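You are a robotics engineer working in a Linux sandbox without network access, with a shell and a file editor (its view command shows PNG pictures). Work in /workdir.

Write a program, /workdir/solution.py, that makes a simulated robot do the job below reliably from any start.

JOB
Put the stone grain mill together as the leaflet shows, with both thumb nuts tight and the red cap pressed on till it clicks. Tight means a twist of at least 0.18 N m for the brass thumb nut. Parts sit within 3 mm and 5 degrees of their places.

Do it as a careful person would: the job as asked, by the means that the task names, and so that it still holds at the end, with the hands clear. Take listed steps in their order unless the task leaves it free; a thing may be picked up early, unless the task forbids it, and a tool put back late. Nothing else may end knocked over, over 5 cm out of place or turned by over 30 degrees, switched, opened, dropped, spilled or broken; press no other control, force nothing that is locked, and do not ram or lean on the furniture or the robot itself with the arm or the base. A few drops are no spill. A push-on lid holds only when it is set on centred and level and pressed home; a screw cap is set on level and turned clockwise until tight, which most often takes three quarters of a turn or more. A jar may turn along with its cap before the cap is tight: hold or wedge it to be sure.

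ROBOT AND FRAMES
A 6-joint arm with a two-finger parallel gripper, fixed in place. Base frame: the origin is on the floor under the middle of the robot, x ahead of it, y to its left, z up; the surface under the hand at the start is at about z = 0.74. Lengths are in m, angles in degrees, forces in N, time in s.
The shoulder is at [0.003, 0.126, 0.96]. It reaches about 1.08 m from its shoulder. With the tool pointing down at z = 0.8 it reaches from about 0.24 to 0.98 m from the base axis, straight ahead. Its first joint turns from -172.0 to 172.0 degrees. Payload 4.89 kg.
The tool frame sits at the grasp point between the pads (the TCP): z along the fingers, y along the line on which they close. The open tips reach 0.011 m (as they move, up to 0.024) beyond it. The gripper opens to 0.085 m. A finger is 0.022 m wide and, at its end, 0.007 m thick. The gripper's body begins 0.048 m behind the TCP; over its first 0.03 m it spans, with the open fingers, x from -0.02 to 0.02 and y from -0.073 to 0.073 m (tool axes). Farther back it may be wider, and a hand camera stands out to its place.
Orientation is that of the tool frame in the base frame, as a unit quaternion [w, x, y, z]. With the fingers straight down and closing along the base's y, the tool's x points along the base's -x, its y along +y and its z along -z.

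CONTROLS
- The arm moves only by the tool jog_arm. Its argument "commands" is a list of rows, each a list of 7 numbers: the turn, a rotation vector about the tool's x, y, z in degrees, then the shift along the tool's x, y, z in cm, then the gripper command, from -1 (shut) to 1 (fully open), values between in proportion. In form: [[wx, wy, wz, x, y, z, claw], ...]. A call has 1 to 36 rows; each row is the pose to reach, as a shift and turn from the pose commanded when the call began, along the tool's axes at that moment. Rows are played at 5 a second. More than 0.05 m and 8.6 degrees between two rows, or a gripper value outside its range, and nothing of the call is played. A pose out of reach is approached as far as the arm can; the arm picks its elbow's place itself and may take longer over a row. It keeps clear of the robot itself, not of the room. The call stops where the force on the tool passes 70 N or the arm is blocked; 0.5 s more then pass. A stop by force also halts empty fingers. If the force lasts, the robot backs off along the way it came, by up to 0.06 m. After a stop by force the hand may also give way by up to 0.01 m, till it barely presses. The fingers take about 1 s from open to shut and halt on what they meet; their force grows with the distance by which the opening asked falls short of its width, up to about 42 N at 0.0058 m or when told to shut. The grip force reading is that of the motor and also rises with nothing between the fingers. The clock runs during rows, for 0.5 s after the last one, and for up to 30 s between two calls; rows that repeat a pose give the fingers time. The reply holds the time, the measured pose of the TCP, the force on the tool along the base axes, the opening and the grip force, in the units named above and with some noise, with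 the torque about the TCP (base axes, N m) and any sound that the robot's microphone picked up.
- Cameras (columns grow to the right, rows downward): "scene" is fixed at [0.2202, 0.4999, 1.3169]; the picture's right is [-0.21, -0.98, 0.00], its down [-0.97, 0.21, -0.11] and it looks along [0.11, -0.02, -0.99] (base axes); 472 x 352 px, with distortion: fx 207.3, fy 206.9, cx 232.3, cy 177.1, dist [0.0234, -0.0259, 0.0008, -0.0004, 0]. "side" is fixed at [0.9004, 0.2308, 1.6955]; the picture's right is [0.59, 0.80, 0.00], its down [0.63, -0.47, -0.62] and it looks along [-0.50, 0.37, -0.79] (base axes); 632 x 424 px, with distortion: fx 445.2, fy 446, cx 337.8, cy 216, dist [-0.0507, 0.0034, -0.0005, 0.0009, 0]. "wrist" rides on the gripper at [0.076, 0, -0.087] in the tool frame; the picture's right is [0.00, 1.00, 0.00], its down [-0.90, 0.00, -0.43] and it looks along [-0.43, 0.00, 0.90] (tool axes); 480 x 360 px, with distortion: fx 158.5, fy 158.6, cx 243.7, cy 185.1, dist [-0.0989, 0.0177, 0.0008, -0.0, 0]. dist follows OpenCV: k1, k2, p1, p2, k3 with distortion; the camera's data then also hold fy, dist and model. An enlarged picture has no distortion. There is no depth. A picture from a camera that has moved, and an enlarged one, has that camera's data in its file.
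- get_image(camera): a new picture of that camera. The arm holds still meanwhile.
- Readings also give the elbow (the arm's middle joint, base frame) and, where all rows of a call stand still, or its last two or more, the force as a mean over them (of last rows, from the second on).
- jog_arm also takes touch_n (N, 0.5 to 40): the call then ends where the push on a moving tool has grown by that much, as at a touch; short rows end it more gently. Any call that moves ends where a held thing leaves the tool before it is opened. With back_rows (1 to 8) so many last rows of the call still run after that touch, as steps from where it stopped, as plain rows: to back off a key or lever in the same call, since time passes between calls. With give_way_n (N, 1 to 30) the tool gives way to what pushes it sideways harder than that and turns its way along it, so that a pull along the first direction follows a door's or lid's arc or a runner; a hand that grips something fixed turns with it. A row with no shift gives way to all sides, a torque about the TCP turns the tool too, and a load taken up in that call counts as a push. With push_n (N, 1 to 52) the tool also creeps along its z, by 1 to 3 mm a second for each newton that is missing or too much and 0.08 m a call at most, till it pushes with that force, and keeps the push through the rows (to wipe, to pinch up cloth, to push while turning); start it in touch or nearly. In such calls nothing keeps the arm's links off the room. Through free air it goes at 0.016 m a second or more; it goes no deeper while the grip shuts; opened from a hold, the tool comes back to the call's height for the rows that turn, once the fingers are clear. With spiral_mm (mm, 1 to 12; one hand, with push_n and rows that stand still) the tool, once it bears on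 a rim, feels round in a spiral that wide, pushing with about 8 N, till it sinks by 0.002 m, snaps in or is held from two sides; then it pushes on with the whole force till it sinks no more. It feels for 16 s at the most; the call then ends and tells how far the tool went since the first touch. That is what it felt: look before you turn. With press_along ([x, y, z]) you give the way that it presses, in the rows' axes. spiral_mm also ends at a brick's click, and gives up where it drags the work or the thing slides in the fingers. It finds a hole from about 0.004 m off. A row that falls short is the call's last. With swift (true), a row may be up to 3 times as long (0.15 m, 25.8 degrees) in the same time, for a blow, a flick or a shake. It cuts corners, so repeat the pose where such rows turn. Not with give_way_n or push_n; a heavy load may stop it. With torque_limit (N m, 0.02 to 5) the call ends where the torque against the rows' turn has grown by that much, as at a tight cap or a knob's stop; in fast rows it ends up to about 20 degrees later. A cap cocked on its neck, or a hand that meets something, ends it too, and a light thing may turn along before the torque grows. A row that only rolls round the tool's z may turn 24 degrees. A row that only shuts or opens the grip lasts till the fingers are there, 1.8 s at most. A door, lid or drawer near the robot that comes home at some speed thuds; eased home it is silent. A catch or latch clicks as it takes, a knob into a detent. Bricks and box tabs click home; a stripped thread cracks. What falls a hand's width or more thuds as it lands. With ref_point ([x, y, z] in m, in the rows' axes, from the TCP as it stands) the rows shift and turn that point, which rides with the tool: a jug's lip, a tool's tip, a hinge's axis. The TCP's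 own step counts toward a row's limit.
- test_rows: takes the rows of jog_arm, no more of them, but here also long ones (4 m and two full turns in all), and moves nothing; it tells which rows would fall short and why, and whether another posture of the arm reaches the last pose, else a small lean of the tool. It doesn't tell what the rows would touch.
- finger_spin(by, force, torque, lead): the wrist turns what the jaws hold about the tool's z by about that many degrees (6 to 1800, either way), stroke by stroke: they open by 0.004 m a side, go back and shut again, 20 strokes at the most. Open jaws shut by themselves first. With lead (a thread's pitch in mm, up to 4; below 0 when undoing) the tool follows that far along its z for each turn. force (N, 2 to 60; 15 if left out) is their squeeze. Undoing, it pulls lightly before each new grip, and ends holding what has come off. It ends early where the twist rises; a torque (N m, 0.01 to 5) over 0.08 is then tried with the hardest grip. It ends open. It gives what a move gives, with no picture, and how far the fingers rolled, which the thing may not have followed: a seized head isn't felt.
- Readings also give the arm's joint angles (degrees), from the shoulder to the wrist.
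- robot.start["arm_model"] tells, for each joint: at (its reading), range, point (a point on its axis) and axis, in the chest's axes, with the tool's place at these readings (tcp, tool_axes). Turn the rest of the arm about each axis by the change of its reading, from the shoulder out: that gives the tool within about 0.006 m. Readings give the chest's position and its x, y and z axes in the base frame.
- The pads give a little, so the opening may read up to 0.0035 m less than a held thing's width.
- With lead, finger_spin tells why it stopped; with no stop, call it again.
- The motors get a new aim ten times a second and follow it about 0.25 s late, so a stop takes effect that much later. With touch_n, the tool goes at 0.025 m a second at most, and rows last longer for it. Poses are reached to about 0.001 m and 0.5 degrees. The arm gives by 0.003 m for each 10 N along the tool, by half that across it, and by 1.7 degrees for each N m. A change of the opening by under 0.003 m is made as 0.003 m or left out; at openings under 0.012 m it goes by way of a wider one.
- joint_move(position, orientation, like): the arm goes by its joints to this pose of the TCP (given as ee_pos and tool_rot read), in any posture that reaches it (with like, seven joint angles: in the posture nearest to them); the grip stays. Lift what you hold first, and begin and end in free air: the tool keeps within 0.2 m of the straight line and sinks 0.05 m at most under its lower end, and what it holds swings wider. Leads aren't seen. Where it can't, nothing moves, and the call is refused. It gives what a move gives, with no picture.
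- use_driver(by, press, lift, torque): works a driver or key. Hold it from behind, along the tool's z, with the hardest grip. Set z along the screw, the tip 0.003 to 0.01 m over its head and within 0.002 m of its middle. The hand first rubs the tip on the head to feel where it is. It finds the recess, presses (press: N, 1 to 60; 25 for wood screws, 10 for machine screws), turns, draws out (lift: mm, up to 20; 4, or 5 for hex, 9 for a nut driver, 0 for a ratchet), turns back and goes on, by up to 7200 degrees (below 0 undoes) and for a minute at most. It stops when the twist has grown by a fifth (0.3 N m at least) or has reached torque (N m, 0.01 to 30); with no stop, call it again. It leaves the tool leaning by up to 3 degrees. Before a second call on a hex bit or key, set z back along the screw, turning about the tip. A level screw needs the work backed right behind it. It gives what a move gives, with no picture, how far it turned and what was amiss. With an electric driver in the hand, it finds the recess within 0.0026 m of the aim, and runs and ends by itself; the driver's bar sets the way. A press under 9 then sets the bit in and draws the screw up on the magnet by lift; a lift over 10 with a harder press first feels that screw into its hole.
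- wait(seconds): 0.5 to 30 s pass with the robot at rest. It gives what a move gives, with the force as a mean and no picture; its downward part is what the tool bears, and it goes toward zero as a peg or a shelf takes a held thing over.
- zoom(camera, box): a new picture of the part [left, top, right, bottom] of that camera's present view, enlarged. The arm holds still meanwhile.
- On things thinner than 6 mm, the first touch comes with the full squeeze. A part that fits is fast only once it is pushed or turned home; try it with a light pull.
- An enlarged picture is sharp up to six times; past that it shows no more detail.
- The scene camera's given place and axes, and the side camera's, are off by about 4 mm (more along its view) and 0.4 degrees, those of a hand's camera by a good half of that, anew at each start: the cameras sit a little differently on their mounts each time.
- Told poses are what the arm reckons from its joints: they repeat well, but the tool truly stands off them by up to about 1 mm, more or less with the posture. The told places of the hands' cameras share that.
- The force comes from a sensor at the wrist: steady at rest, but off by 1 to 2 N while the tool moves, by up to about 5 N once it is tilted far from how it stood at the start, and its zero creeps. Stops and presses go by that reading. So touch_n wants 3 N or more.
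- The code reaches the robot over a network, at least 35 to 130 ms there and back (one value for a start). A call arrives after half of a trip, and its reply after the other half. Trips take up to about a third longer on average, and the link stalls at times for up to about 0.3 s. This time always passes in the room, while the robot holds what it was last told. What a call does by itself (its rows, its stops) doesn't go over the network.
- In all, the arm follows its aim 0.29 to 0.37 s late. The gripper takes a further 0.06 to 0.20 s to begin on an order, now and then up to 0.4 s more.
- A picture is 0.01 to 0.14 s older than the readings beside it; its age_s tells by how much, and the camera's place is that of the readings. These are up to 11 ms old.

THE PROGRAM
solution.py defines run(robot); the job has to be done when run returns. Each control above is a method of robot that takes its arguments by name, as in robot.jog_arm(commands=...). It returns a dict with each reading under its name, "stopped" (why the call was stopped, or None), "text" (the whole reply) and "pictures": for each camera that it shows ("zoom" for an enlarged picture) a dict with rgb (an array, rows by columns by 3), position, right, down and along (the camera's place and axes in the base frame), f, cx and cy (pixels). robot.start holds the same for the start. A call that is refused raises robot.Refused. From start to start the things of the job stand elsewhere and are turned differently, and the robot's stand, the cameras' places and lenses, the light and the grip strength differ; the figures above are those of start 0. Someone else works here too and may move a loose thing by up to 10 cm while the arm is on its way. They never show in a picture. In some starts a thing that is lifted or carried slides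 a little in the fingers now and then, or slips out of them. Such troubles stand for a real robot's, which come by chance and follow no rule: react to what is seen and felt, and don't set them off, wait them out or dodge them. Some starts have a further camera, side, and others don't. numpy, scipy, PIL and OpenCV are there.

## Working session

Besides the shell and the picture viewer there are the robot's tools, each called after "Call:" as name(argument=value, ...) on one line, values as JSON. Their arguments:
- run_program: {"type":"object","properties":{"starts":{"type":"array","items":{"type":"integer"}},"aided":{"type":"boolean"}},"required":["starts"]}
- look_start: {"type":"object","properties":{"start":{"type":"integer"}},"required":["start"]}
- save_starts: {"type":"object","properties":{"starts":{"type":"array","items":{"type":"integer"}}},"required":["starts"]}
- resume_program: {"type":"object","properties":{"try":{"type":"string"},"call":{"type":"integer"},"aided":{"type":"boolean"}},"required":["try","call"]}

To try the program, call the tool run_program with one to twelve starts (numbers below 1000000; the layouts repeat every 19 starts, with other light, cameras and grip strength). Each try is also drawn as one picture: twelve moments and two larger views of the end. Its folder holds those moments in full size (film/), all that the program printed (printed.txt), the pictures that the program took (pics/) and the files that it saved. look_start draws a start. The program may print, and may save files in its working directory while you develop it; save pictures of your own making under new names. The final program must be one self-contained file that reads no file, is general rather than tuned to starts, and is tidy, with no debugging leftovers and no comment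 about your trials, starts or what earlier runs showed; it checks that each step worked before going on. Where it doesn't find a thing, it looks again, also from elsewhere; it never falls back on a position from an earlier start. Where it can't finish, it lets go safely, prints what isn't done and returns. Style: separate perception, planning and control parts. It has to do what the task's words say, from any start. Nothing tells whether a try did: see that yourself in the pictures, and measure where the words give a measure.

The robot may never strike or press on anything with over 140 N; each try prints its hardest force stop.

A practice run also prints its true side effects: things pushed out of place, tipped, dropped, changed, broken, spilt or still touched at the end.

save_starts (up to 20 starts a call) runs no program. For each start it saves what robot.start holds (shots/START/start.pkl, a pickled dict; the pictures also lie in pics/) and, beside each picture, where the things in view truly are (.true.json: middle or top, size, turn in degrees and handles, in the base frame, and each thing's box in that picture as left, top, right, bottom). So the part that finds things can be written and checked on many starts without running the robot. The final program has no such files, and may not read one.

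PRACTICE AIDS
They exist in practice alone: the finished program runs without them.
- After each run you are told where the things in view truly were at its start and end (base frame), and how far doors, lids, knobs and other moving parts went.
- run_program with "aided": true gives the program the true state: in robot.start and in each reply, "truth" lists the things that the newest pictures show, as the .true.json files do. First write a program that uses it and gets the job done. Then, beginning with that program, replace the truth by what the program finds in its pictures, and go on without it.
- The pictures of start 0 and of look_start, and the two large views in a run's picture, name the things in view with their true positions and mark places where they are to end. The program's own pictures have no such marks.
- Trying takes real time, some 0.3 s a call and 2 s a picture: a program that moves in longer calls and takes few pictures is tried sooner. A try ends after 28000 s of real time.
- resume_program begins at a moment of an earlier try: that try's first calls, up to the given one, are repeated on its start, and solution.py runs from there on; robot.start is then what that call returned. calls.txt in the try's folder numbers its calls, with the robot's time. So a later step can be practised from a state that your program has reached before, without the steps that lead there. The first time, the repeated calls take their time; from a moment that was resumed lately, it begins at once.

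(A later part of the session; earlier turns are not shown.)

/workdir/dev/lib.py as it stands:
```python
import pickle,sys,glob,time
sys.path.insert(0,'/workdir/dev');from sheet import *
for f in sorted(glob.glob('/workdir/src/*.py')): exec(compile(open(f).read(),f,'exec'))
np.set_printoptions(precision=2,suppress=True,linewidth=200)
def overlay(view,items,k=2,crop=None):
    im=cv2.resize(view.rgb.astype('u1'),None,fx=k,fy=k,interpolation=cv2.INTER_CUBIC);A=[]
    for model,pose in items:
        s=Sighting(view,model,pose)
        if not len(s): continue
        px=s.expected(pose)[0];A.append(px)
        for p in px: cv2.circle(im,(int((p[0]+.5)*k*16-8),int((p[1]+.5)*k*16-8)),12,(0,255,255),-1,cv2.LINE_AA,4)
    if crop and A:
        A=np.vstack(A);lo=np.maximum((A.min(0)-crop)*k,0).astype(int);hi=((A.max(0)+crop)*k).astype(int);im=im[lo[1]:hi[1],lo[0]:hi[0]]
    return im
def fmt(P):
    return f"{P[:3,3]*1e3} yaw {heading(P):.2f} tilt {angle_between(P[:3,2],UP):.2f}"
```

```bash
cd /workdir; cat src/g_planner.py; cat dev/log.py dev/dbg.py dev/build.sh
```

```text
# ======================================================================================
# Planning: the leaflet's steps, and how to hold each part and get it to its place
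# ======================================================================================

class Step(namedtuple("Step", "model x y z entry guide drop", defaults=(STAND, 0))):
    """One step of the leaflet, in mm in the stand's frame: the part and its place, the height at which it first
    meets the mill, the part that guides it there, and how far above its place it has to be let go."""

    @property
    def place(self):
        return shift(self.x * MM, self.y * MM, self.z * MM)

    @property
    def focus(self):
        """The middle of what has to be seen to line the part up."""
        heights = {DRAWER: 40, BUSH: PLATE, BED: PLATE, SPINDLE: 73, CASING: PLATE, HOPPER: 119, BRIDGE: POST_TOP}
        return np.array([self.x, -70 if self.model is DRAWER else 0, heights.get(self.model, self.entry - 10)]) * MM

    @property
    def radius(self):
        return {DRAWER: 60, BUSH: 40, BED: 60, CASING: 70, HOPPER: 65, BRIDGE: 85}.get(self.model, 25) * MM


SPINDLE_TOP = 222
STEPS = (
    Step(DRAWER, 0, -25, 8, PLATE),
    Step(BUSH, 0, 0, 48, PLATE),
    Step(BED, 0, 0, 62, 74),
    Step(SPINDLE, 0, 0, 54, 82, BUSH),
    Step(RING, 0, 0, 74, SPINDLE_TOP, SPINDLE, 9.5),
    Step(RUNNER, 0, 0, 83, SPINDLE_TOP, SPINDLE),
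    Step(CASING, 0, 0, 62, SPINDLE_TOP),
    Step(HOPPER, 0, 0, 115, SPINDLE_TOP, CASING),
    *[Step(SLEEVE, x, 0, 122, POST_TOP) for x in POSTS],
    Step(BRIDGE, 0, 0, 172, SPINDLE_TOP),
    *[Step(NUT, x, 0, 184, POST_TOP, STAND, 6) for x in POSTS],
    Step(CRANK, 0, 0, 184, SPINDLE_TOP, SPINDLE),
    Step(CAP, 0, 0, 212, SPINDLE_TOP, SPINDLE, 5),
)
# How far from home the flour catcher is let go, and how far out its front is level with the stand's.
DRAWER_LET_GO, DRAWER_MOUTH = 37 * MM, 88.2 * MM
DRAWER_CORNER = np.array([34, 43.2, 0]) * MM


def drawer_entry(home):
    """Poses that bring the flour catcher's front into its narrow opening: one lower corner goes in first,
    is laid on the floor and then against the wall, and the rest is swung in after it."""
    stages = ((-2.5, -6, 2.5, 4.5, 4), (-2.5, 3, 2.5, 4.5, 4), (-2.5, 3, -0.8, 4.5, 4), (-2.5, 4.2, -0.8, 0, 4),
              (1.8, 4.2, -0.5, 0, 4), (1.8, 4.2, -0.5, 0, 0), (0, 10, 0.8, 0, 0), (0, 7, 0.8, 0, 0))
    return [home @ shift(x * MM, y * MM - DRAWER_MOUTH, z * MM) @ about(DRAWER_CORNER, turn("z", yaw) @ turn("x", pitch))
            for x, y, z, pitch, yaw in stages]



class Hold:
    """Where the pads take a part, in mm in its frame: from above and closing along y, but turned by yaw and roll.

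    Their corners may reach `depth` below the centre and, for a part that lies on its side, `aside` beside it.
    """

    def __init__(self, x, y, z, width, depth, yaw=0, roll=0, aside=None, cost=0.0):
        self.at = shift(x * MM, y * MM, z * MM) @ turn("z", yaw) @ turn("x", roll)
        self.width, self.depth, self.aside, self.cost = width * MM, depth * MM, aside and aside * MM, cost
        self.wide = min(self.width + 13 * MM, OPEN)
        self.loose = min(self.width + 9 * MM, OPEN)

    def grips(self, lean):
        """The two tool poses, in the part's frame, that take it with a lean about the line of closing."""
        sin, cos = abs(np.sin(lean * DEGREE)), np.cos(lean * DEGREE)
        across = np.linspace(-1, 1, 45) * PAD_HALF_WIDTH
        inset = (self.depth - sin * (PAD_HALF_WIDTH - across)) / cos
        if self.aside:
            inset = np.minimum(inset, (self.aside - cos * (PAD_HALF_WIDTH + across)) / sin)
        best = np.argmax(np.minimum(inset, PAD_HALF_WIDTH - np.abs(across)) - 0.01 * np.abs(across))
        anchor = shift(np.sign(lean) * across[best], 0, inset[best] - tip_reach(self.width))
        return [self.at @ turn("z", yaw) @ turn("y", 180 + lean) @ anchor for yaw in (0, 180)]

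    def centred(self, thing, tool):
        """The pose that a thing takes as the fingers close on it."""
        pose = min(thing.model.turned(thing.pose), key=lambda pose: norm((pose @ self.at - tool)[:3, 3]))
        return shift(*-carry(inv(tool) @ pose, self.at[:3, 3])[1] * tool[:3, 1]) @ pose

    @property
    def leans(self):
        return (35, -35, 45, -45, 55, -55) if self.aside else (0, 8, -8, 16, -16, 25, -25, 32, -38, 40, 48)


HOLDS = {
    STAND: [Hold(x, 0, 108, 17.8, 12, yaw) for x in POSTS for yaw in (0, 90)],
    DRAWER: [Hold(0, -31, 24, 67.4, 14, yaw=90)],
    BUSH: [Hold(0, 0, 20.5, 28, 5)],
    BED: [Hold(0, 0, 12, 59.6, 6.5), *[Hold(0, 0, 12, 71.6, 6.5, yaw, cost=0.1) for yaw in (90, 55, 125)]],
    SPINDLE: [Hold(0, 0, 145, 9.8, 14)],
    RING: [Hold(0, 0, 6.2, 24.8, 4.8)],
    RUNNER: [Hold(0, 0, 26, 28.8, 6.5, yaw) for yaw in (0, 45, 90, 135)],
    CASING: [Hold(0, 44.75, 50, 10, 8)],
    HOPPER: [Hold(0, 49, 47, 3, 6)],
    SLEEVE: [Hold(0, 0, 41, 17.8, 9)],
    BRIDGE: [Hold(0, 0, 7, 28, 5)],
    NUT: [Hold(0, 0, 10, 27.6, 5)],
    CRANK: [Hold(24, 0, 24, 15.8, 5), Hold(89, 0, 50, 25.2, 14, yaw=90, aside=11, cost=0.3),
            *[Hold(x, 0, 24, 6, 8, roll=roll, cost=x / 500) for x in (55, 35) for roll in (90, -90)]],
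    CAP: [Hold(0, 0, 8, 23.8, 5)],
}


@lru_cache(maxsize=None)
def grips_for(model):
    """(cost, hold, tool pose in the part's frame) for all the ways to take a part, the handiest first."""
    options = []
    for hold in HOLDS[model]:
        sides = (0,) if model.period < 360 and not hold.at[:2, 3].any() else (0, 0.3 * (model is DRAWER))
        options += [(hold.cost + side + max(lean / 100, -lean / 50), hold, grip)
                    for lean in hold.leans for side, grip in zip(sides, hold.grips(lean))
                    if model.body.distance(carry(grip, hand_probes(hold.loose)[0])).min() >= 0]
    return sorted(options, key=lambda option: option[0])


# The poses in which a part may be let go, the shifts from there that lead back out into free air,
# and the things that the part has to keep off on that way.
Seat = namedtuple("Seat", "poses way avoid")
# A tool pose, its cost, and the loose parts that stand in its way.
Reach = namedtuple("Reach", "cost tool blockers")
Transfer = namedtuple("Transfer", "cost hold tool blockers")
OUT_OF_REACH = Reach(np.inf, None, [])


def upwards(height):
    return [z * UP for z in spaced(0, height, 25 * MM)]


class Planner:
    """Chooses grips, places and routes that the arm can reach and that keep clear of the scene."""

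    HOVER, FLIGHT = 50 * MM, 90 * MM

    def __init__(self, kinematics, scene, arm):
        self.kinematics, self.scene, self.arm = kinematics, scene, arm

    def seat(self, step, guide=None):
        """The seat for a step; if a guide other than the stand is given, right on the axis of its top."""
        place = self.scene.stand.pose @ step.place
        if guide and guide.model is not STAND:
            top = carry(guide.pose, guide.model.height * UP)
            place = shift(*top[:2], place[2, 3]) @ turn("z", heading(place))
            if guide.model is SPINDLE:
                place = place @ turn("z", (heading(guide.pose) - heading(place) + 45) % 90 - 45)
        avoid = self.scene.standing(self.scene.board, *self.scene.mill)
        if step.model is DRAWER:
            way = np.array([[0, 0, 0], [0, -25, 0], [7, -48, -6], [-3, -58, 0], [4, -58, -4], [0, -58, 50]]) * MM
            return Seat([place @ shift(0, -DRAWER_LET_GO, 0.8 * MM)], list(way @ place[:3, :3].T), avoid)
        rise = (step.entry + 10 - step.z - step.drop) * MM
        return Seat(step.model.turned(place @ shift(z=step.drop * MM)), upwards(rise), avoid)

    def _best(self, tools, way, checks):
        """The best of some tool poses. Each check names points on the tool, their margins and things to keep off."""
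        tools = np.array([tool for tool in tools if abs(tool[2, 1]) < 0.25 and tool[2, 2] < -0.5])
        if not len(tools):
            return OUT_OF_REACH
        poses = np.array([shift(*offset) @ tools for offset in way]).swapaxes(0, 1)
        joints = self.kinematics.solve(poses.reshape(-1, 4, 4)).reshape(len(tools), len(way), 6)
        costs = self.kinematics.strain(joints.reshape(-1, 6)).reshape(len(tools), -1).max(axis=1)
        costs += 0.1 * angle_between(tools[:, :3, 0], self.arm.pose[:3, 0]).clip(0, 45) / 45
        best = OUT_OF_REACH
        for index in np.argsort(costs + 1e-4 * np.abs(joints[:, 0, 5])):
            cost, blockers = costs[index], []
            links = self.kinematics.chain(joints[index])[1], 65 * MM, self.scene.standing()
            for points, margins, things in [*checks, links]:
                if not cost < best.cost - 0.01:
                    break
                points = points if points.ndim == 3 else carry(poses[index], points)
                gaps = gaps_to(things, points, margins).min(axis=0)
                blockers += [thing for thing, gap in zip(things, gaps) if gap < 0 and thing not in blockers]
                cost += 0.3 * np.sum((1 - gaps / AMPLE).clip(0, 1.2) ** 2) + 2 * np.sum(gaps < 0)
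                if any(thing.bearer or thing not in self.scene.parts for thing in blockers):
                    cost = np.inf
            if cost < best.cost - 0.01:
                best = Reach(cost, tools[index], blockers)
        return best

    def taking(self, thing, hold, grip):
        others = self.scene.standing(thing)
        return self._best([pose @ grip for pose in thing.model.turned(thing.pose)], upwards(self.HOVER),
                          [(*hand_probes(hold.width), others), (*hand_probes(hold.wide), others)])

    def giving(self, thing, hold, grip, seat):
        others = self.scene.standing(thing)
        part = carry(inv(grip), thing.model.body.skin(6 * MM)), 2 * MM, [t for t in seat.avoid if t is not thing]
        return self._best([pose @ grip for pose in seat.poses], seat.way,
                          [(*hand_probes(hold.width), others), (*hand_probes(hold.loose), others), part])

    def transfer(self, thing, seat):
        """The best way to take a thing so that it can be put in the seat; None if there is none."""
        best = Transfer(np.inf, None, None, [])
        for penalty, hold, grip in grips_for(thing.model):
            if penalty > best.cost:
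                break
            take = self.taking(thing, hold, grip)
            give = self.giving(thing, hold, grip, seat) if penalty + take.cost < best.cost else OUT_OF_REACH
            if penalty + take.cost + give.cost < best.cost:
                best = Transfer(penalty + take.cost + give.cost, hold, take.tool, take.blockers + give.blockers)
        return best if best.hold else None

    def pushing(self, step):
        """The tool pose in which the shut fingertips rest against the knob of the flour catcher when it is home."""
        knob = self.scene.stand.pose @ step.place @ shift(0, -62 * MM, 18.5 * MM)
        tools = [knob @ grip for grip in Hold(0, -11, 0, 0, 5, yaw=90).grips(0)]
        way = [out * -knob[:3, 1] + up * UP for out, up in ((0, 0), (DRAWER_LET_GO + 6 * MM, 0), (6 * MM, self.HOVER))]
        return self._best(tools, way, [(*hand_probes(0), self.scene.standing(self.scene.parts[0]))]).tool

    def over(self, step, hold, part=None, room=25 * MM):
        """The upright tool pose in which the fingers take a hold on a part in its place; None if out of reach."""
        tools = [pose @ hold.grips(0)[0] for pose in step.model.turned(self.scene.stand.pose @ step.place)]
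        return self._best(tools, upwards(room), [(*hand_probes(hold.wide), self.scene.standing(part))]).tool

    def stand_suits(self, pose):
        """Whether, with the stand in that pose, the flour catcher can be slid in and both nuts can be turned."""
        stand, drawer, here = self.scene.stand, self.scene.parts[0], self.scene.stand.pose
        stand.put(pose)
        suits = (all(self.over(step, *HOLDS[NUT], room=50 * MM) is not None for step in STEPS if step.model is NUT) and
                 any(self.giving(drawer, hold, grip, self.seat(STEPS[0])).tool is not None
                     for _, hold, grip in grips_for(DRAWER)[:6]))
        stand.put(here)
        return suits

    def stand_move(self):
        """The nearest place that suits the stand well and that it can be slid to; None if there is none."""
        stand = self.scene.stand
        moves = [move for move in grid(*[np.linspace(-1, 1, 7)] * 2, np.linspace(-1, 1, 7)) if norm(move[:2]) < 1.01]
        for x, y, yaw in sorted(moves, key=norm):
            short, pose = (stand.pose @ nudge(share * np.array([42 * MM * x, 42 * MM * y, 0, 0, 0, 21 * DEGREE * yaw]))
                           for share in (0.75, 1))
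            if self.stand_suits(short) and self.stand_suits(pose):
                seat = Seat([pose], [0 * UP], self.scene.standing(self.scene.board, stand))
                transfer = self.transfer(stand, seat)
                if transfer and not transfer.blockers:
                    return seat
        return None

    def parkings(self, thing):
        """Free places where a part may wait, the roomiest first."""
        scene, model = self.scene, thing.model
        avoid = scene.standing(scene.board, thing)
        if scene.parts[0].bearer is not scene.stand and model is not DRAWER:
            avoid.append(Thing(CORRIDOR))
            avoid[-1].put(scene.stand.pose)
        if model in (SPINDLE, CRANK):
            hole = scene.holder.pose @ (shift(z=4 * MM) if model is SPINDLE else shift(56.2 * MM, 0, 4 * MM))
            yield Seat([hole @ turn("z", yaw) for yaw in range(0, 360, 15)], upwards(30 * MM),
                       [other for other in avoid if other is not scene.holder])
        if model is SPINDLE:
            return
        rests = model.rests[1:] if model is CRANK else model.rests[:1]
        inside = BOARD.body.high[:2] - 0.6 * model.body.radius - 10 * MM
        spots = carry(scene.board.pose, grid(spaced(-inside[0], inside[0], 0.02), spaced(-inside[1], inside[1], 0.02), [0]))
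        room = np.min([body.distance(spots + 10 * MM * UP, 0.2, pose)
                       for body, pose in solids_of(other for other in avoid if other is not scene.table)], axis=0)
        merit = np.minimum(room - model.body.radius, 0.05) - 0.03 * norm(spots - thing.middle, axis=1)
        merit -= 0.15 * np.abs(norm((spots - self.kinematics.root)[:, :2], axis=1) - 0.58)
        for _ in range(8):
            spot = spots[np.argmax(merit)]
            merit[norm(spots - spot, axis=1) < 0.05] = -np.inf
            yield Seat([shift(*spot) @ turn("z", yaw) @ shift(*-carry(rest, model.body.middle) * [1, 1, 0]) @ rest
                        for rest in rests for yaw in range(0, 360, 15)], upwards(25 * MM), avoid)

    def detour(self, thing, goal=None):
        """A waiting place that a thing can be taken to and, if a goal is given, taken on from; None if there is none."""
        goals = [goal, next(self.parkings(thing))] if thing.model is CRANK else [goal]
        for parking in self.parkings(thing):
            single = [parking._replace(poses=[pose]) for pose in parking.poses]
            for seat in single if goal and thing.model.period else [parking]:
                there = self.transfer(thing, seat)
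                if there and not there.blockers and (not goal or self._leads_on(thing, seat.poses[0], goals)):
                    return seat
        return None

    def _leads_on(self, thing, pose, goals):
        here, thing.local = thing.local, pose
        onward = [self.transfer(thing, goal) for goal in goals]
        thing.local = here
        return any(transfer and transfer.cost < 2 for transfer in onward)

    def probes(self, opening, held):
        points, margins = hand_probes(opening)
        if held:
            skin = carry(held.local, held.model.body.skin(8 * MM))
            points, margins = np.vstack([points, skin]), np.r_[margins, np.full(len(skin), MM)]
        return points, margins

    def _gaps(self, poses, probes):
        things = self.scene.standing()
        links = self.kinematics.chain(self.kinematics.solve(poses))[1]
        return np.minimum(gaps_to(things, carry(poses, probes[0]), probes[1]), gaps_to(things, links, 65 * MM))

    def reachable(self, poses):
        return np.isfinite(self.kinematics.strain(self.kinematics.solve(poses)))

    def raised(self, pose, rise):
        """The pose higher up, and as much nearer or farther as the arm's reach asks; None if that's no help."""
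        inwards = unit((self.kinematics.root - pose[:3, 3]) * [1, 1, 0])
        poses = np.array([shift(*rise * UP + pull * inwards) @ pose for pull in sorted(spaced(-0.3, 0.3, 0.015), key=abs)])
        return next(iter(poses[self.reachable(poses)]), None) if rise > 0 else pose

    def route(self, start, goal, opening, held):
        """Rows that lead from one tool pose to another clear of everything; None if no such way is found."""
        probes = self.probes(opening, held)
        ends = np.array([start, goal])
        if np.isnan(self.kinematics.solve(ends)).any():
            return None
        needed = np.minimum(self._gaps(ends, probes).min(axis=0), AMPLE) - 2 * MM
        lowest = carry(ends, probes[0])[..., 2].min(axis=1) - self.scene.ground
        near = norm((start - goal)[:2, 3]) < 0.12 and angle_between(start[:3, 0], goal[:3, 0]) < 30
        for level in [-1, lowest.max()] * bool(near) + list(self.FLIGHT + 0.04 * np.arange(8)):
            vias = [start, self.raised(start, level - lowest[0]), self.raised(goal, level - lowest[1]), goal]
            if any(via is None for via in vias):
                continue
            legs = [self.kinematics.sweep(*pair) for pair in zip(vias, vias[1:]) if pair[0] is not pair[1]]
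            poses = np.vstack(legs)
            if self.reachable(poses[1:]).all() and (self._gaps(poses, probes) > needed).all():
                return [row for leg in legs for row in leg + leg[-1:]]
        return None

    def viewpoint(self, target, height, way, down):
        """A tool pose from whose camera the target lies along about that way, with `down` down in the picture."""
        outwards = unit((target - self.kinematics.root) * [1, 1, 0])
        for pull in (0, 0.15, 0.3, 0.5, 0.75, 1.1):
            z = unit(way + pull * outwards)
            y = unit(np.cross(down, z))
            for roll in (0, 20, -20, 45, -45, 90, -90):
                pose = np.eye(4)
                pose[:3, :3] = np.c_[np.cross(y, z), y, z]
                pose = pose @ turn("z", roll) @ turn("y", 9)
                pose[:3, 3] = target + z * height / z[2] - pose[:3, :3] @ CAMERA_IN_HAND
                if self.reachable([pose])[0]:
                    return pose
        return None

    def outlooks(self, tool, opening, held, thing, focus, radius):
        """Up to two poses near the tool's, turned like it and apart from each other, that show a thing round a focus."""
        offsets = np.array([[reach * np.cos(angle), reach * np.sin(angle), rise] for rise in (0.005, 0.04, 0.09, 0.17)
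                            for reach, count in ((0, 1), (0.025, 8), (0.055, 8), (0.095, 8), (0.15, 8))
                            for angle in np.linspace(0, 2 * np.pi, count, endpoint=False)])
        poses = np.array([shift(*offset) @ tool for offset in offsets])
        usable = self.reachable(poses)
        usable[usable] = self._gaps(poses[usable], self.probes(opening, held)).min(axis=1, initial=AMPLE) > 3 * MM
        points = carry(thing.pose, np.vstack([edge[0] for edge in thing.model.edges]))
        points = points[norm(points - focus, axis=1) < radius][::2]
        merit = np.full(len(poses), -np.inf)
        for index in np.flatnonzero(usable):
            lens = poses[index] @ LENS
            bodies = [(hand_body(opening), poses[index]), *self.scene.hiding(self.scene.holder)]
            bodies += [(held.model.body, poses[index] @ held.local)] if held else []
            hidden = np.any([body.hides(carry(inv(at), points), carry(inv(at), lens[:3, 3])) for body, at in bodies], axis=0)
            aside = angle_between(focus - lens[:3, 3], lens[:3, 2])
            merit[index] = 1 - hidden.mean() - 1.5 * norm(offsets[index]) - max(aside - 36, 0) / 20
        best = np.argmax(merit)
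        sight = unit(focus - carry(poses[best], CAMERA_IN_HAND))
        second = merit + 6 * np.minimum(norm(np.cross(offsets - offsets[best], sight), axis=1), 0.045)
        return [poses[index] for index in dict.fromkeys((np.argmax(second), best)) if usable[index]]


# ---------------------------------------------------------------- dev logging
import pickle, time, traceback, re
np.set_printoptions(precision=2, suppress=True, linewidth=200)
import builtins,sys
LOGF=open('log.txt','w')
def print(*a,**k):
    k.pop('file',None); builtins.print(*a,file=LOGF,flush=True,**k)
    if a and str(a[0]).startswith(('!!!','END','Not done','Traceback')): builtins.print(*a)
W=None; TRUTH={}; NPIC=[0]; OV=[]
TN={'beech mill stand':STAND,'bronze bush':BUSH,'flat-sided bed stone':BED,'steel spindle':SPINDLE,'white spacer ring':RING,'round runner stone':RUNNER,'beech casing':CASING,'copper hopper':HOPPER,'dark bridge bar':BRIDGE,'black crank':CRANK,'flour catcher':DRAWER,'black sleeve':SLEEVE,'brass thumb nut':NUT,'red spindle cap':CAP}
def fmt(P): return f"{P[:3,3]*1e3} yaw {heading(P):.1f} tilt {angle_between(P[:3,2],UP):.1f}"
def stepf(a,b): return step_between(a,b)*[1e3,1e3,1e3,57.3,57.3,57.3]
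class Spy:
    def __init__(s,r): s.r=r; s.start=r.start; s.Refused=r.Refused; s.n=0
    def __getattr__(s,k):
        f=getattr(s.r,k)
        def g(**a):
            o=f(**a); s.n+=1
            if k=='zoom': NPIC[0]=s.n; TRUTH['last']=o.get('truth',[])
            extra={x:y for x,y in a.items() if x!='commands'}
            snd=re.findall(r'[^\n]*(?:sound|click|thud|crack)[^\n]*',o['text'])
            if k not in('zoom',) and (k!='jog_arm' or 'push_n' in a or o.get('stopped') or snd):
                st=o.get('stopped'); st='touch' if st and 'as much as was asked' in st else st
                hp=(inv(W.scene.stand.pose)@shift(*o['ee_pos'])@shift(*W.arm.pose[:3,:3]@W.held.local[:3,3]))[:3,3]*1e3 if W.held else ''
                print(f"    #{s.n} {k[:6]} {list(extra.values())} {st} at{hp} F={np.array(o.get('mean force',o['ft_force']))} T={np.array(o['ft_torque'])} w={o['grip_width']*1e3:.1f} {snd or ''}")
                if k=='finger_spin': print('      tool z',(o['ee_pos'][2]-W.scene.ground)*1e3,[l for l in o['text'].split('\n') if 'roll' in l])
            if k=='jog_arm' and not o.get('stopped'):
                r=a['commands'][-1]; e=stepf(W.arm.aim@nudge(np.r_[np.array(r[3:6])/100,np.array(r[:3])*DEGREE]),shift(*o['ee_pos'])@nudge(np.r_[0,0,0,Rotation.from_quat(np.roll(o['tool_rot'],-1)).as_rotvec()]))
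                if np.abs(e).max()>3 and 'push_n' not in a: print('  SHORT',s.n,len(a['commands']),e,o['text'].replace('\n',' | ')[:900])
            return o
        return g
_examine=examine
QUIET=[0];REV=[0]
def examine(model,pose,views,spreads,*a,**k):
    f=_examine(model,pose,views,spreads,*a,**k)
    if QUIET[0] and REV[0] and f.shown>.4 and f.score<.6: print(f"    review {model.name} e{f.edges:.2f} p{f.paint:.2f} s{f.shown:.2f}")
    if not QUIET[0]:
        print(f"    see {model.name} #{NPIC[0]} e{f.edges:.2f} p{f.paint:.2f} s{f.shown:.2f} d{stepf(pose@shift(*model.body.middle),f.pose@shift(*model.body.middle))}") if model not in LOOKALIKES or a[:1] else 0
        OV.append((NPIC[0],model.name,f.pose,pose,[v.n for v in views]))
    return f
VIEWS={}
def wrap(cls,name,quiet=False,after=None,say=True):
    f=getattr(cls,name)
    def g(self,*a,**k):
        if say: print(f"{name} {[getattr(getattr(x,'model',None),'name','') for x in a if hasattr(x,'model')]} #{W.arm.robot.n} t={W.arm.reading['t']:.0f}")
        QUIET[0]+=quiet; REV[0]=name=='review'
        try: r=f(self,*a,**k)
        except Setback as e:
            if not getattr(e,'said',0): e.said=1; print('!!! SETBACK',e,f'#{W.arm.robot.n}')
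            raise
        finally: QUIET[0]-=quiet
        if after: after(self,r,*a)
        return r
    setattr(cls,name,g)
def a_look(w,v,*a):
    v.n=NPIC[0]; VIEWS[v.n]=(v.told,v.lens,v.rgb.astype('u1'),w.arm.pose,w.arm.width)
def a_survey(w,r): print('  cam',stepf(SAME,w.scene.camera.correction),'stand',fmt(w.scene.stand.pose),'missing',[t.model.name for t in w.scene.missing])
def a_pick(w,r,t,s): print('  held',t.model.name,'w %.1f'%(w.arm.width*1e3),'lean %.0f'%np.degrees(np.arcsin(w.arm.pose[2,0])),'F',w.arm.force)
def a_lower(w,r,st): print('  LOWER',w.held.model.name,'gap %.1f'%((w.held.pose-st.poses[0])[2,3]*1e3),'in stand',fmt(inv(w.scene.stand.pose)@w.held.pose),'F',w.arm.force)
def a_align(a,r,tool,p):
    if W.held: print('  trim err',(carry(a.pose,p)-carry(tool,p))*1e3,stepf(tool,a.pose)[3:])
def a_do(w,r,st):
    if 'truth' in w.arm.robot.start:
        w.look(w.scene.stand.middle,1); T=TRUTH['last']; S=[t for t in T if 'stand' in t['name']]
        for t in T if S else []:
            d=carry(inv(shift(*S[0]['centre'][:2],S[0]['foot_top_z'][0])@turn('z',S[0]['yaw'])),np.array(t['centre']))*1e3
            if TN.get(t['name']) in (st.model,SPINDLE) and norm(d[:2])<100: print('  TRUE',t['name'],d.round(1),'foot',round((t['foot_top_z'][0]-S[0]['foot_top_z'][0])*1e3),'yaw',t['yaw']-S[0]['yaw'],'tilt',t['tilt'],'| stand',S[0]['centre'],S[0]['yaw'])
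def a_review(sc,r,*a):
    if sc.missing: print('  review missing',[t.model.name for t in sc.missing])
_mh=Worker.measure_held
def mh(w):
    l=w.held.local; _mh(w); T=[t for t in TRUTH['last'] if TN.get(t['name']) is w.held.model and norm(t['centre']-w.held.middle)<.03]
    print('    in hand d',stepf(w.pinch,w.held.local@inv(l)@w.pinch),*[f"true-believed {(w.arm.pose@w.pinch)[:3,:3].T@(t['centre']-w.held.middle)*1e3} tilt {t['tilt']}/{angle_between(w.held.pose[:3,2],UP):.1f}" for t in T])
Worker.measure_held=mh
wrap(Worker,'look',after=a_look,say=False); wrap(Worker,'survey',True,a_survey); _fm=Worker.find_missing
def fm(w):
    if w.scene.missing:
        print('find_missing',[t.model.name for t in w.scene.missing]); QUIET[0]+=1; REV[0]=0; _fm(w); QUIET[0]-=1; print('  still missing',[t.model.name for t in w.scene.missing])
Worker.find_missing=fm
wrap(Worker,'pick',after=a_pick); wrap(Worker,'set_down'); wrap(Worker,'put_away'); wrap(Assembler,'inspect'); wrap(Assembler,'place',say=False); wrap(Assembler,'tighten'); wrap(Assembler,'press_cap'); wrap(Assembler,'push_drawer'); wrap(Assembler,'shift_stand'); wrap(Scene,'review',True,a_review,False)
wrap(Worker,'lower',after=a_lower,say=False); wrap(Arm,'trim',after=a_align,say=False); wrap(Assembler,'do',after=a_do)
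_init=Worker.__init__
def init(self,robot):
    global W
    W=self; _init(self,robot)
Worker.__init__=init
STATES={}
def snap(w):
    sc=w.scene; ths=(*sc.fixtures,sc.stand,sc.holder,*sc.parts)
    return dict(things=[(t.local,'stand' if t.bearer is sc.stand else 'arm' if t.bearer else None,t.missing) for t in ths],reading={k:v for k,v in w.arm.reading.items() if k not in('pictures','truth')},aim=w.arm.aim,opening=w.arm.opening,
        placed={STEPS.index(k):sc.parts.index(v) for k,v in w.placed.items()},pinch=w.pinch,seen=w.seen,hold=HOLDS[w.held.model].index(w.hold) if w.held else None,cam=(sc.camera.correction,sc.camera.board_colour))
for nm in ('do','line_up','pick'):
    def mk(f):
        def g(self,*a,**k):
            STATES[self.arm.robot.n]=snap(self); return f(self,*a,**k)
        return g
    setattr(Assembler,nm,mk(getattr(Assembler,nm)))
_run=run
def run(robot):
    t0=time.time()
    try: _run(Spy(robot))
    except Exception: print(traceback.format_exc(limit=-3))
    print('END real %.0f s, cpu %.0f, sim %.0f s, calls %d'%(time.time()-t0,time.process_time(),W.arm.reading['t'],W.arm.robot.n))
    pickle.dump(dict(views={n:(a,b,cv2.imencode('.jpg',c,[1,97])[1],d,e) for n,(a,b,c,d,e) in VIEWS.items()},ov=OV,states={**STATES,'end':snap(W)},start=robot.start,cam=(W.scene.camera.correction,W.scene.camera.board_colour)),open('dbg.pkl','wb'))
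exec(open('/workdir/dev/lib.py').read())
MODELS={m.name:m for m in list(globals().values()) if isinstance(m,Model)}
def loadrun(r):
    D=pickle.load(open((glob.glob(f'/workdir/runs/{r}/dbg.pkl') or glob.glob(f'/workdir/runs/{r}*/dbg.pkl'))[0],'rb'));cam=Camera();cam.correction,cam.board_colour=D['cam'];V={}
    for n,(told,lens,jpg,T,w) in D['views'].items():
        V[n]=View(dict(position=told[:3,3],right=told[:3,0],down=told[:3,1],along=told[:3,2],f=lens[0,0],fy=lens[1,1],cx=lens[0,2],cy=lens[1,2],rgb=cv2.imdecode(jpg,1)),cam,[(hand_body(w),T)]);V[n].tool=T
    return D,V
def restore(D,n):
    class R: start=D['start']
    w=Assembler(R);S=D['states'][n];sc=w.scene
    w.arm.reading,w.arm.aim,w.arm.opening=S['reading'],S['aim'],S['opening'];sc.camera.correction,sc.camera.board_colour=S['cam']
    w.pinch=S.get('pinch');w.seen=S.get('seen')
    for t,(l,b,m) in zip((*sc.fixtures,sc.stand,sc.holder,*sc.parts),S['things']):
        t.local,t.bearer,t.missing=l,{'stand':sc.stand,'arm':w.arm,None:None}[b],m
        if b=='arm': w.held,w.hold=t,HOLDS[t.model][S['hold']]
    w.placed={STEPS[k]:sc.parts[v] for k,v in S.get('placed',{}).items()};w.arm.loaded=w.held is not None
    return w
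def lean_of(tool): return np.degrees(np.arcsin(np.clip(tool[2,0],-1,1)))
if __name__=='__main__' and len(sys.argv)>2 and 'dbg' in sys.argv[0]:
    D,V=loadrun(sys.argv[1]);ns=[n for a in sys.argv[2:] for n in (range(int(a.split('-')[0]),int(a.split('-')[-1])+1)) if n in V]
    ims=[overlay(V[n],list({name:(MODELS[name],P) for _,name,P,P0,vs in D['ov'] if n in vs}.values())) for n in ns]
    c=3 if len(ns)<=9 else 4
    sheet(ims,'/workdir/m1.png',cols=min(c,len(ns)),size=(1800//c,1350//c),labels=ns)
#!/bin/bash
# usage: build.sh [extra dev files...]
cd /workdir; cat src/*.py "$@" > solution.py; python3 -c "import ast;ast.parse(open('solution.py').read())"; wc -l solution.py
```

```bash
cd /workdir; ls runs | tail -12; ls runs/023_start40; grep -n -A32 "^do \['red cap'\]" runs/023_start40/log.txt | cut -c1-230 | head -70
```

```text
022_start1
022_start14
022_start3
022_start7
023_start38
023_start40
023_start41
023_start42
023_start43
023_start47
023_start48
023_start56
calls.txt
dbg.pkl
film
film.png
log.txt
pics
printed.txt
solution.py
280:do ['red cap'] #559 t=1392
281-pick ['red cap'] #559 t=1392
282-    see red cap #564 e0.63 p0.66 s0.94 d[ 0.35  0.16  0.11 -0.51 -0.09  0.56]
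283-    see red cap #573 e0.64 p0.45 s0.94 d[-0.09 -0.68 -1.11 -0.1   0.   -0.01]
284-    in hand d [ 0.04 -0.07  0.06  0.05 -0.08  0.  ] true-believed [ 0.1  -0.5   0.46] tilt 0/0.8
285-  held red cap w 23.9 lean -1 F [-0.25  0.09 -0.31]
286-    see stand #579 e0.64 p0.72 s0.34 d[ 0.67 -0.1  -0.27 -0.03 -0.01 -0.02]
287-    see spindle #579 e0.71 p0.33 s0.28 d[-0.   -0.01  0.66 -0.34  0.15 -0.33]
288-    see red cap #580 e0.69 p0.42 s0.94 d[-0.01 -0.63 -0.84 -0.3   0.05  0.01]
289-SLIDE 0.04 [ 0.1   0.01 -0.2   0.09 -0.28 -0.01]
290-    in hand d [-0.03  0.02  0.03 -0.04 -0.11  0.  ] true-believed [ 0.05 -0.14  0.93] tilt 1/0.2
291-  trim err [ 0.01 -0.34 -0.19] [-0.02  0.03  0.08]
292-  LOWER red cap gap -2.4 in stand [  0.67  -0.13 214.61] yaw -0.9 tilt 0.1 F [ 0.09 -0.66  2.28]
293-    #586 jog_ar [10] touch at[  0.67   0.07 213.41] F=[ 0.1 -0.2  1.3] T=[ 0.1  -0.03  0.02] w=23.9 
294-    #587 jog_ar [10] touch at[  0.79   0.25 213.41] F=[ 0.  -0.3  0.9] T=[ 0.12 -0.01  0.03] w=23.9 
295-    #588 jog_ar [10] touch at[  0.89   0.45 213.41] F=[ 0.2 -0.4  0.8] T=[0.14 0.02 0.02] w=23.9 
296-    #589 jog_ar [8] touch at[  0.99   0.15 213.41] F=[-0.3 -0.1  0.8] T=[ 0.13 -0.03  0.03] w=23.9 
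297-press_cap ['red cap', 'red cap'] #592 t=1445
298-    #596 jog_ar [10] touch at F=[ 0.  -0.2  1.2] T=[ 0.07 -0.02  0.02] w=0.0 
299-    #597 jog_ar [10] touch at F=[-0.1 -0.1  0.9] T=[ 0.06 -0.02  0.03] w=0.0 
300-    #598 jog_ar [10] touch at F=[ 0.2 -0.1  1. ] T=[0.08 0.01 0.03] w=0.0 
301-    #599 jog_ar [8] touch at F=[0.2 0.2 1.3] T=[0.03 0.02 0.01] w=0.0 
302-!!! SETBACK the red cap doesn't click #601
303-press_cap ['red cap', 'red cap'] #602 t=1464
304-    #604 jog_ar [3] touch at F=[ 0.11 -0.27  1.02] T=[0.03 0.06 0.02] w=0.0 
305-    #605 jog_ar [10] touch at F=[ 0.2 -0.4  0.9] T=[0.09 0.03 0.03] w=0.0 
306-    #606 jog_ar [10] touch at F=[0.4 0.2 0.9] T=[0.04 0.05 0.03] w=0.0 
307-    #607 jog_ar [10] touch at F=[ 0.5 -0.1  1. ] T=[0.07 0.04 0.04] w=0.0 
308-    #608 jog_ar [8] touch at F=[ 0.1 -0.3  1.3] T=[0.08 0.   0.03] w=0.0 
309-!!! SETBACK the red cap doesn't click #610
310-press_cap ['red cap', 'red cap'] #611 t=1482
311-    #614 jog_ar [10] touch at F=[ 0.  -0.2  1.2] T=[ 0.08 -0.01  0.02] w=0.0 
312-    #615 jog_ar [10] touch at F=[ 0.1 -0.1  0.6] T=[0.07 0.   0.03] w=0.0 
```

```bash
cd /workdir; grep -v "^    see\|SLIDE\|trim err" runs/023_start47/log.txt | cut -c1-200 | head -90
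```

```text
survey [] #0 t=0
  cam [ 1.47  2.14 -4.61 -0.11 -0.    0.21] stand [354.2  720.41 751.89] yaw -93.9 tilt 0.2 missing []
do ['flour catcher'] #31 t=67
shift_stand [] #31 t=67
!!! SETBACK the stand isn't where it was slid to #50
find_missing ['stand']
  still missing []
shift_stand [] #58 t=151
pick ['crank'] #78 t=196
    in hand d [-0.01 -0.34 -0.1   0.22 -0.04 -0.  ] true-believed [ 0.25  0.52 -0.11] tilt 3/2.5
  held crank w 25.5 lean 35 F [-0.64 -0.26 -1.83]
set_down [] #93 t=226
    in hand d [ 0.03  0.07 -0.05  0.17  0.17 -0.09] true-believed [ 0.16  0.6  -0.28] tilt 0/0.1
  LOWER crank gap -1.0 in stand [ -84.93 -258.6     6.63] yaw 99.4 tilt 1.1 F [ 0.16 -0.76  1.59]
shift_stand [] #105 t=275
!!! SETBACK the stand isn't where it was slid to #123
find_missing ['stand']
  still missing []
shift_stand [] #131 t=330
pick ['flour catcher'] #131 t=330
    in hand d [-0.4  -0.17  0.03 -0.39 -0.87 -0.15] true-believed [ 0.04  0.88 -0.26] tilt 0/0.9
  held flour catcher w 68.0 lean -8 F [-0.14  0.06 -0.37]
    in hand d [-0.29  0.17  0.06  0.11 -0.14  0.13] true-believed [-0.03 -0.12 -0.4 ] tilt 1/0.3
push_drawer ['flour catcher', 'flour catcher'] #161 t=393
inspect ['flour catcher', 'flour catcher'] #167 t=410
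  TRUE flour catcher [  0.2 -32.1  26. ] foot 8 yaw 0.0 tilt 0 | stand [0.369, 0.708, 0.851] -85.0
do ['bronze bush'] #172 t=414
pick ['bronze bush'] #172 t=414
    in hand d [-0.02 -0.09  0.01  0.   -0.05 -0.  ] true-believed [-0.15  0.36  0.05] tilt 0/0.2
  held bronze bush w 28.1 lean 1 F [-0.7   0.04 -0.5 ]
    in hand d [-0.02  0.01  0.03 -0.01  0.08 -0.  ] true-believed [-0.85  0.12  0.42] tilt 0/0.3
    #198 jog_ar [5] touch at[ 0.45  0.41 47.79] F=[-0.88 -1.55  4.49] T=[ 0.11 -0.12 -0.02] w=28.1 
  LOWER bronze bush gap -0.2 in stand [ 0.45  0.41 47.79] yaw 99.8 tilt 0.3 F [-0.88 -1.55  4.49]
inspect ['bronze bush', 'bronze bush'] #200 t=465
  TRUE bronze bush [ 1.1  0.9 61. ] foot 48 yaw 11.0 tilt 0 | stand [0.369, 0.708, 0.851] -85.0
do ['bed stone'] #205 t=470
pick ['bed stone'] #205 t=470
    in hand d [-0.   -0.2  -0.    0.   -0.5  -0.03] true-believed [ 0.22  0.8  -0.49] tilt 0/0.6
  held bed stone w 71.8 lean -0 F [-0.52  0.02 -1.4 ]
    in hand d [ 0.03  0.09  0.    0.07 -0.05 -0.19] true-believed [-0.69 -0.41 -0.7 ] tilt 1/0.1
    #229 jog_ar [5] touch at[ 0.05 -0.16 61.17] F=[-1.   -0.59  2.55] T=[ 0.   -0.15  0.01] w=71.8 
  LOWER bed stone gap -0.8 in stand [ 0.05 -0.16 61.17] yaw 0.2 tilt 0.2 F [-1.   -0.59  2.55]
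inspect ['bed stone', 'bed stone'] #231 t=519
  TRUE flat-sided bed stone [-0.  0. 72.] foot 62 yaw 180.0 tilt 0 | stand [0.369, 0.708, 0.851] -85.0
do ['spindle'] #236 t=523
pick ['spindle'] #236 t=523
    in hand d [-0.78 -0.24 -0.2  -0.28 -0.87  0.35] true-believed [ 2.65  0.69 -1.7 ] tilt 0/1.5
  held spindle w 9.5 lean -0 F [-0.42 -0.26 -1.38]
    in hand d [-0.13  0.04 -0.13  0.07 -1.26  0.23] true-believed [ 3.28  0.26 -1.1 ] tilt 1/1.4
    #260 jog_ar [5] touch at[ 0.23  0.16 72.71] F=[0.  0.1 0.6] T=[ 0.02 -0.04  0.  ] w=9.5 
    #262 jog_ar [5] touch at[ 1.23  0.17 72.81] F=[-0.4 -0.1  0.3] T=[ 0.04 -0.1  -0.01] w=9.5 
    #264 jog_ar [5] touch at[-0.04 -0.73 72.81] F=[ 0.2 -0.5  0.4] T=[ 0.05 -0.12 -0.01] w=9.5 
    #266 jog_ar [5] touch at[ 1.   -0.64 72.71] F=[-0.8  0.   0.4] T=[ 0.01 -0.15 -0.01] w=9.5 
    #268 jog_ar [5] touch at[-0.63  0.96 72.81] F=[-1.1 -0.2  0.2] T=[ 0.06 -0.19 -0.01] w=9.5 
    #270 jog_ar [5] touch at[ 1.26 -0.31 72.81] F=[-0.2  0.   0.2] T=[ 0.03 -0.04 -0.02] w=9.5 
    #272 jog_ar [5] touch at[ 0.17  0.13 72.71] F=[-0.7  0.1  0.6] T=[ 0.02 -0.14 -0.01] w=9.5 
    #274 jog_ar [5] touch at[ 0.07 -0.2  72.81] F=[-0.5 -0.1  0.8] T=[ 0.05 -0.1  -0.01] w=9.5 
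    #276 jog_ar [5] touch at[-0.77  1.68 72.81] F=[-1.1  0.4  0.5] T=[-0.04 -0.19 -0.01] w=9.5 
    #278 jog_ar [5] touch at[ 1.71 -0.39 72.91] F=[-0.6  0.   1.2] T=[ 0.03 -0.13 -0.01] w=9.5 
    #280 jog_ar [5] touch at[ 0.5  -1.48 72.71] F=[-0.2  0.2  0.3] T=[ 0.02 -0.15 -0.02] w=9.5 
    #282 jog_ar [5] touch at[-0.39  0.91 72.81] F=[-1.  -0.7  0.4] T=[ 0.13 -0.18 -0.01] w=9.5 
    #284 jog_ar [5] touch at[-0.39 -0.2  72.91] F=[-0.5 -0.1  0.6] T=[ 0.04 -0.1  -0.02] w=9.5 
    #286 jog_ar [5] touch at[ 1.55 -0.97 72.71] F=[-0.2  0.2  0.8] T=[ 0.01 -0.07 -0.02] w=9.5 
    #288 jog_ar [5] touch at[ 1.59  0.63 72.61] F=[-0.7  0.4  0.5] T=[-0.03 -0.17 -0.01] w=9.5 
    #290 jog_ar [5] touch at[ 1.42 -2.37 72.71] F=[-0.6  0.5  0.5] T=[-0.04 -0.21 -0.01] w=9.5 
    #292 jog_ar [5] touch at[ 0.51  2.03 72.81] F=[-0.5 -0.1  0.5] T=[ 0.07 -0.11 -0.02] w=9.5 
    #294 jog_ar [5] touch at[-0.64 -1.88 72.8 ] F=[-0.6  0.1  0.6] T=[ 0.03 -0.16 -0.02] w=9.5 
    #296 jog_ar [5] touch at[-0.38  1.11 72.71] F=[-0.9  0.   0.2] T=[ 0.03 -0.16 -0.01] w=9.5 
    #298 jog_ar [5] touch at[-1.72  0.17 72.91] F=[-0.4  0.1 -0.1] T=[ 0.02 -0.1  -0.01] w=9.5 
    #300 jog_ar [5] touch at[-0.65  0.33 72.71] F=[-0.6 -0.2  0.8] T=[ 0.05 -0.11 -0.02] w=9.5 
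!!! SETBACK the spindle doesn't go down to its place #301
    in hand d [ 0.02 -0.06 -0.12  0.   -0.64  0.33] true-believed [ 3.71  0.06 -0.89] tilt 2/0.8
    #313 jog_ar [5] touch at[-0.41  0.36 72.64] F=[-0.6 -0.3  0.5] T=[ 0.08 -0.1  -0.01] w=9.5 
    #315 jog_ar [5] touch at[ 0.84  0.85 72.44] F=[ 0.1 -0.3  0.3] T=[ 0.06 -0.11 -0.01] w=9.5 
    #317 jog_ar [5] touch at[-0.51  0.26 72.74] F=[-0.8  0.1  0.6] T=[-0.01 -0.12 -0.02] w=9.5 
    #319 jog_ar [5] touch at[-1.14 -0.16 72.74] F=[-0.1  0.1  0.6] T=[ 0.03 -0.03 -0.02] w=9.5 
    #321 jog_ar [5] touch at[-1.4   0.47 72.84] F=[-0.4  0.   0.7] T=[-0.01 -0.08 -0.02] w=9.5 
    #323 jog_ar [5] touch at[ 0.79  0.28 72.74] F=[-0.4 -0.6  1. ] T=[ 0.13 -0.07 -0.03] w=9.5 
    #325 jog_ar [5] touch at[ 0.96  1.06 72.64] F=[-1.   0.2  1. ] T=[ 0.01 -0.18 -0.01] w=9.5 
    #327 jog_ar [5] touch at[-2.72 -0.07 72.83] F=[-0.4 -0.1  0.8] T=[ 0.02 -0.09 -0.03] w=9.5 
    #329 jog_ar [5] touch at[-0.92  0.5  72.76] F=[-0.6  0.2  0.5] T=[ 0.01 -0.12 -0.01] w=9.5 
    #331 jog_ar [5] touch at[ 0.89  0.83 72.64] F=[-0.1  0.4  0.2] T=[-0.04 -0.01 -0.02] w=9.5 
    #333 jog_ar [5] touch at[-0.41 -0.69 72.95] F=[-0.3 -0.2  0.8] T=[ 0.04 -0.12 -0.02] w=9.5 
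    #335 jog_ar [5] touch at[ 0.14  1.21 72.56] F=[-0.5  0.3  0.2] T=[-0.03 -0.09 -0.01] w=9.5 
    #337 jog_ar [5] touch at[-2.16  0.4  72.83] F=[-0.6  0.2  1. ] T=[ 0.   -0.12 -0.02] w=9.5 
    #339 jog_ar [5] touch at[ 1.17 -0.38 72.65] F=[-0.6 -0.3  0.7] T=[ 0.08 -0.11 -0.02] w=9.5 
    #341 jog_ar [5] touch at[ 1.24  0.41 72.45] F=[ 0.2 -0.7  0.7] T=[ 0.12  0.   -0.02] w=9.5 
    #343 jog_ar [5] touch at[ 0.13 -0.31 72.83] F=[ 0.1 -0.2  0.2] T=[ 0.04 -0.01 -0.01] w=9.5 
    #345 jog_ar [5] touch at[ 0.45  1.79 72.55] F=[-0.6  0.4  0.5] T=[ 0.03 -0.13 -0.02] w=9.5 
    #347 jog_ar [5] touch at[-0.35 -0.52 72.85] F=[ 0.1 -0.1  0.9] T=[ 0.04 -0.07 -0.01] w=9.5 
```

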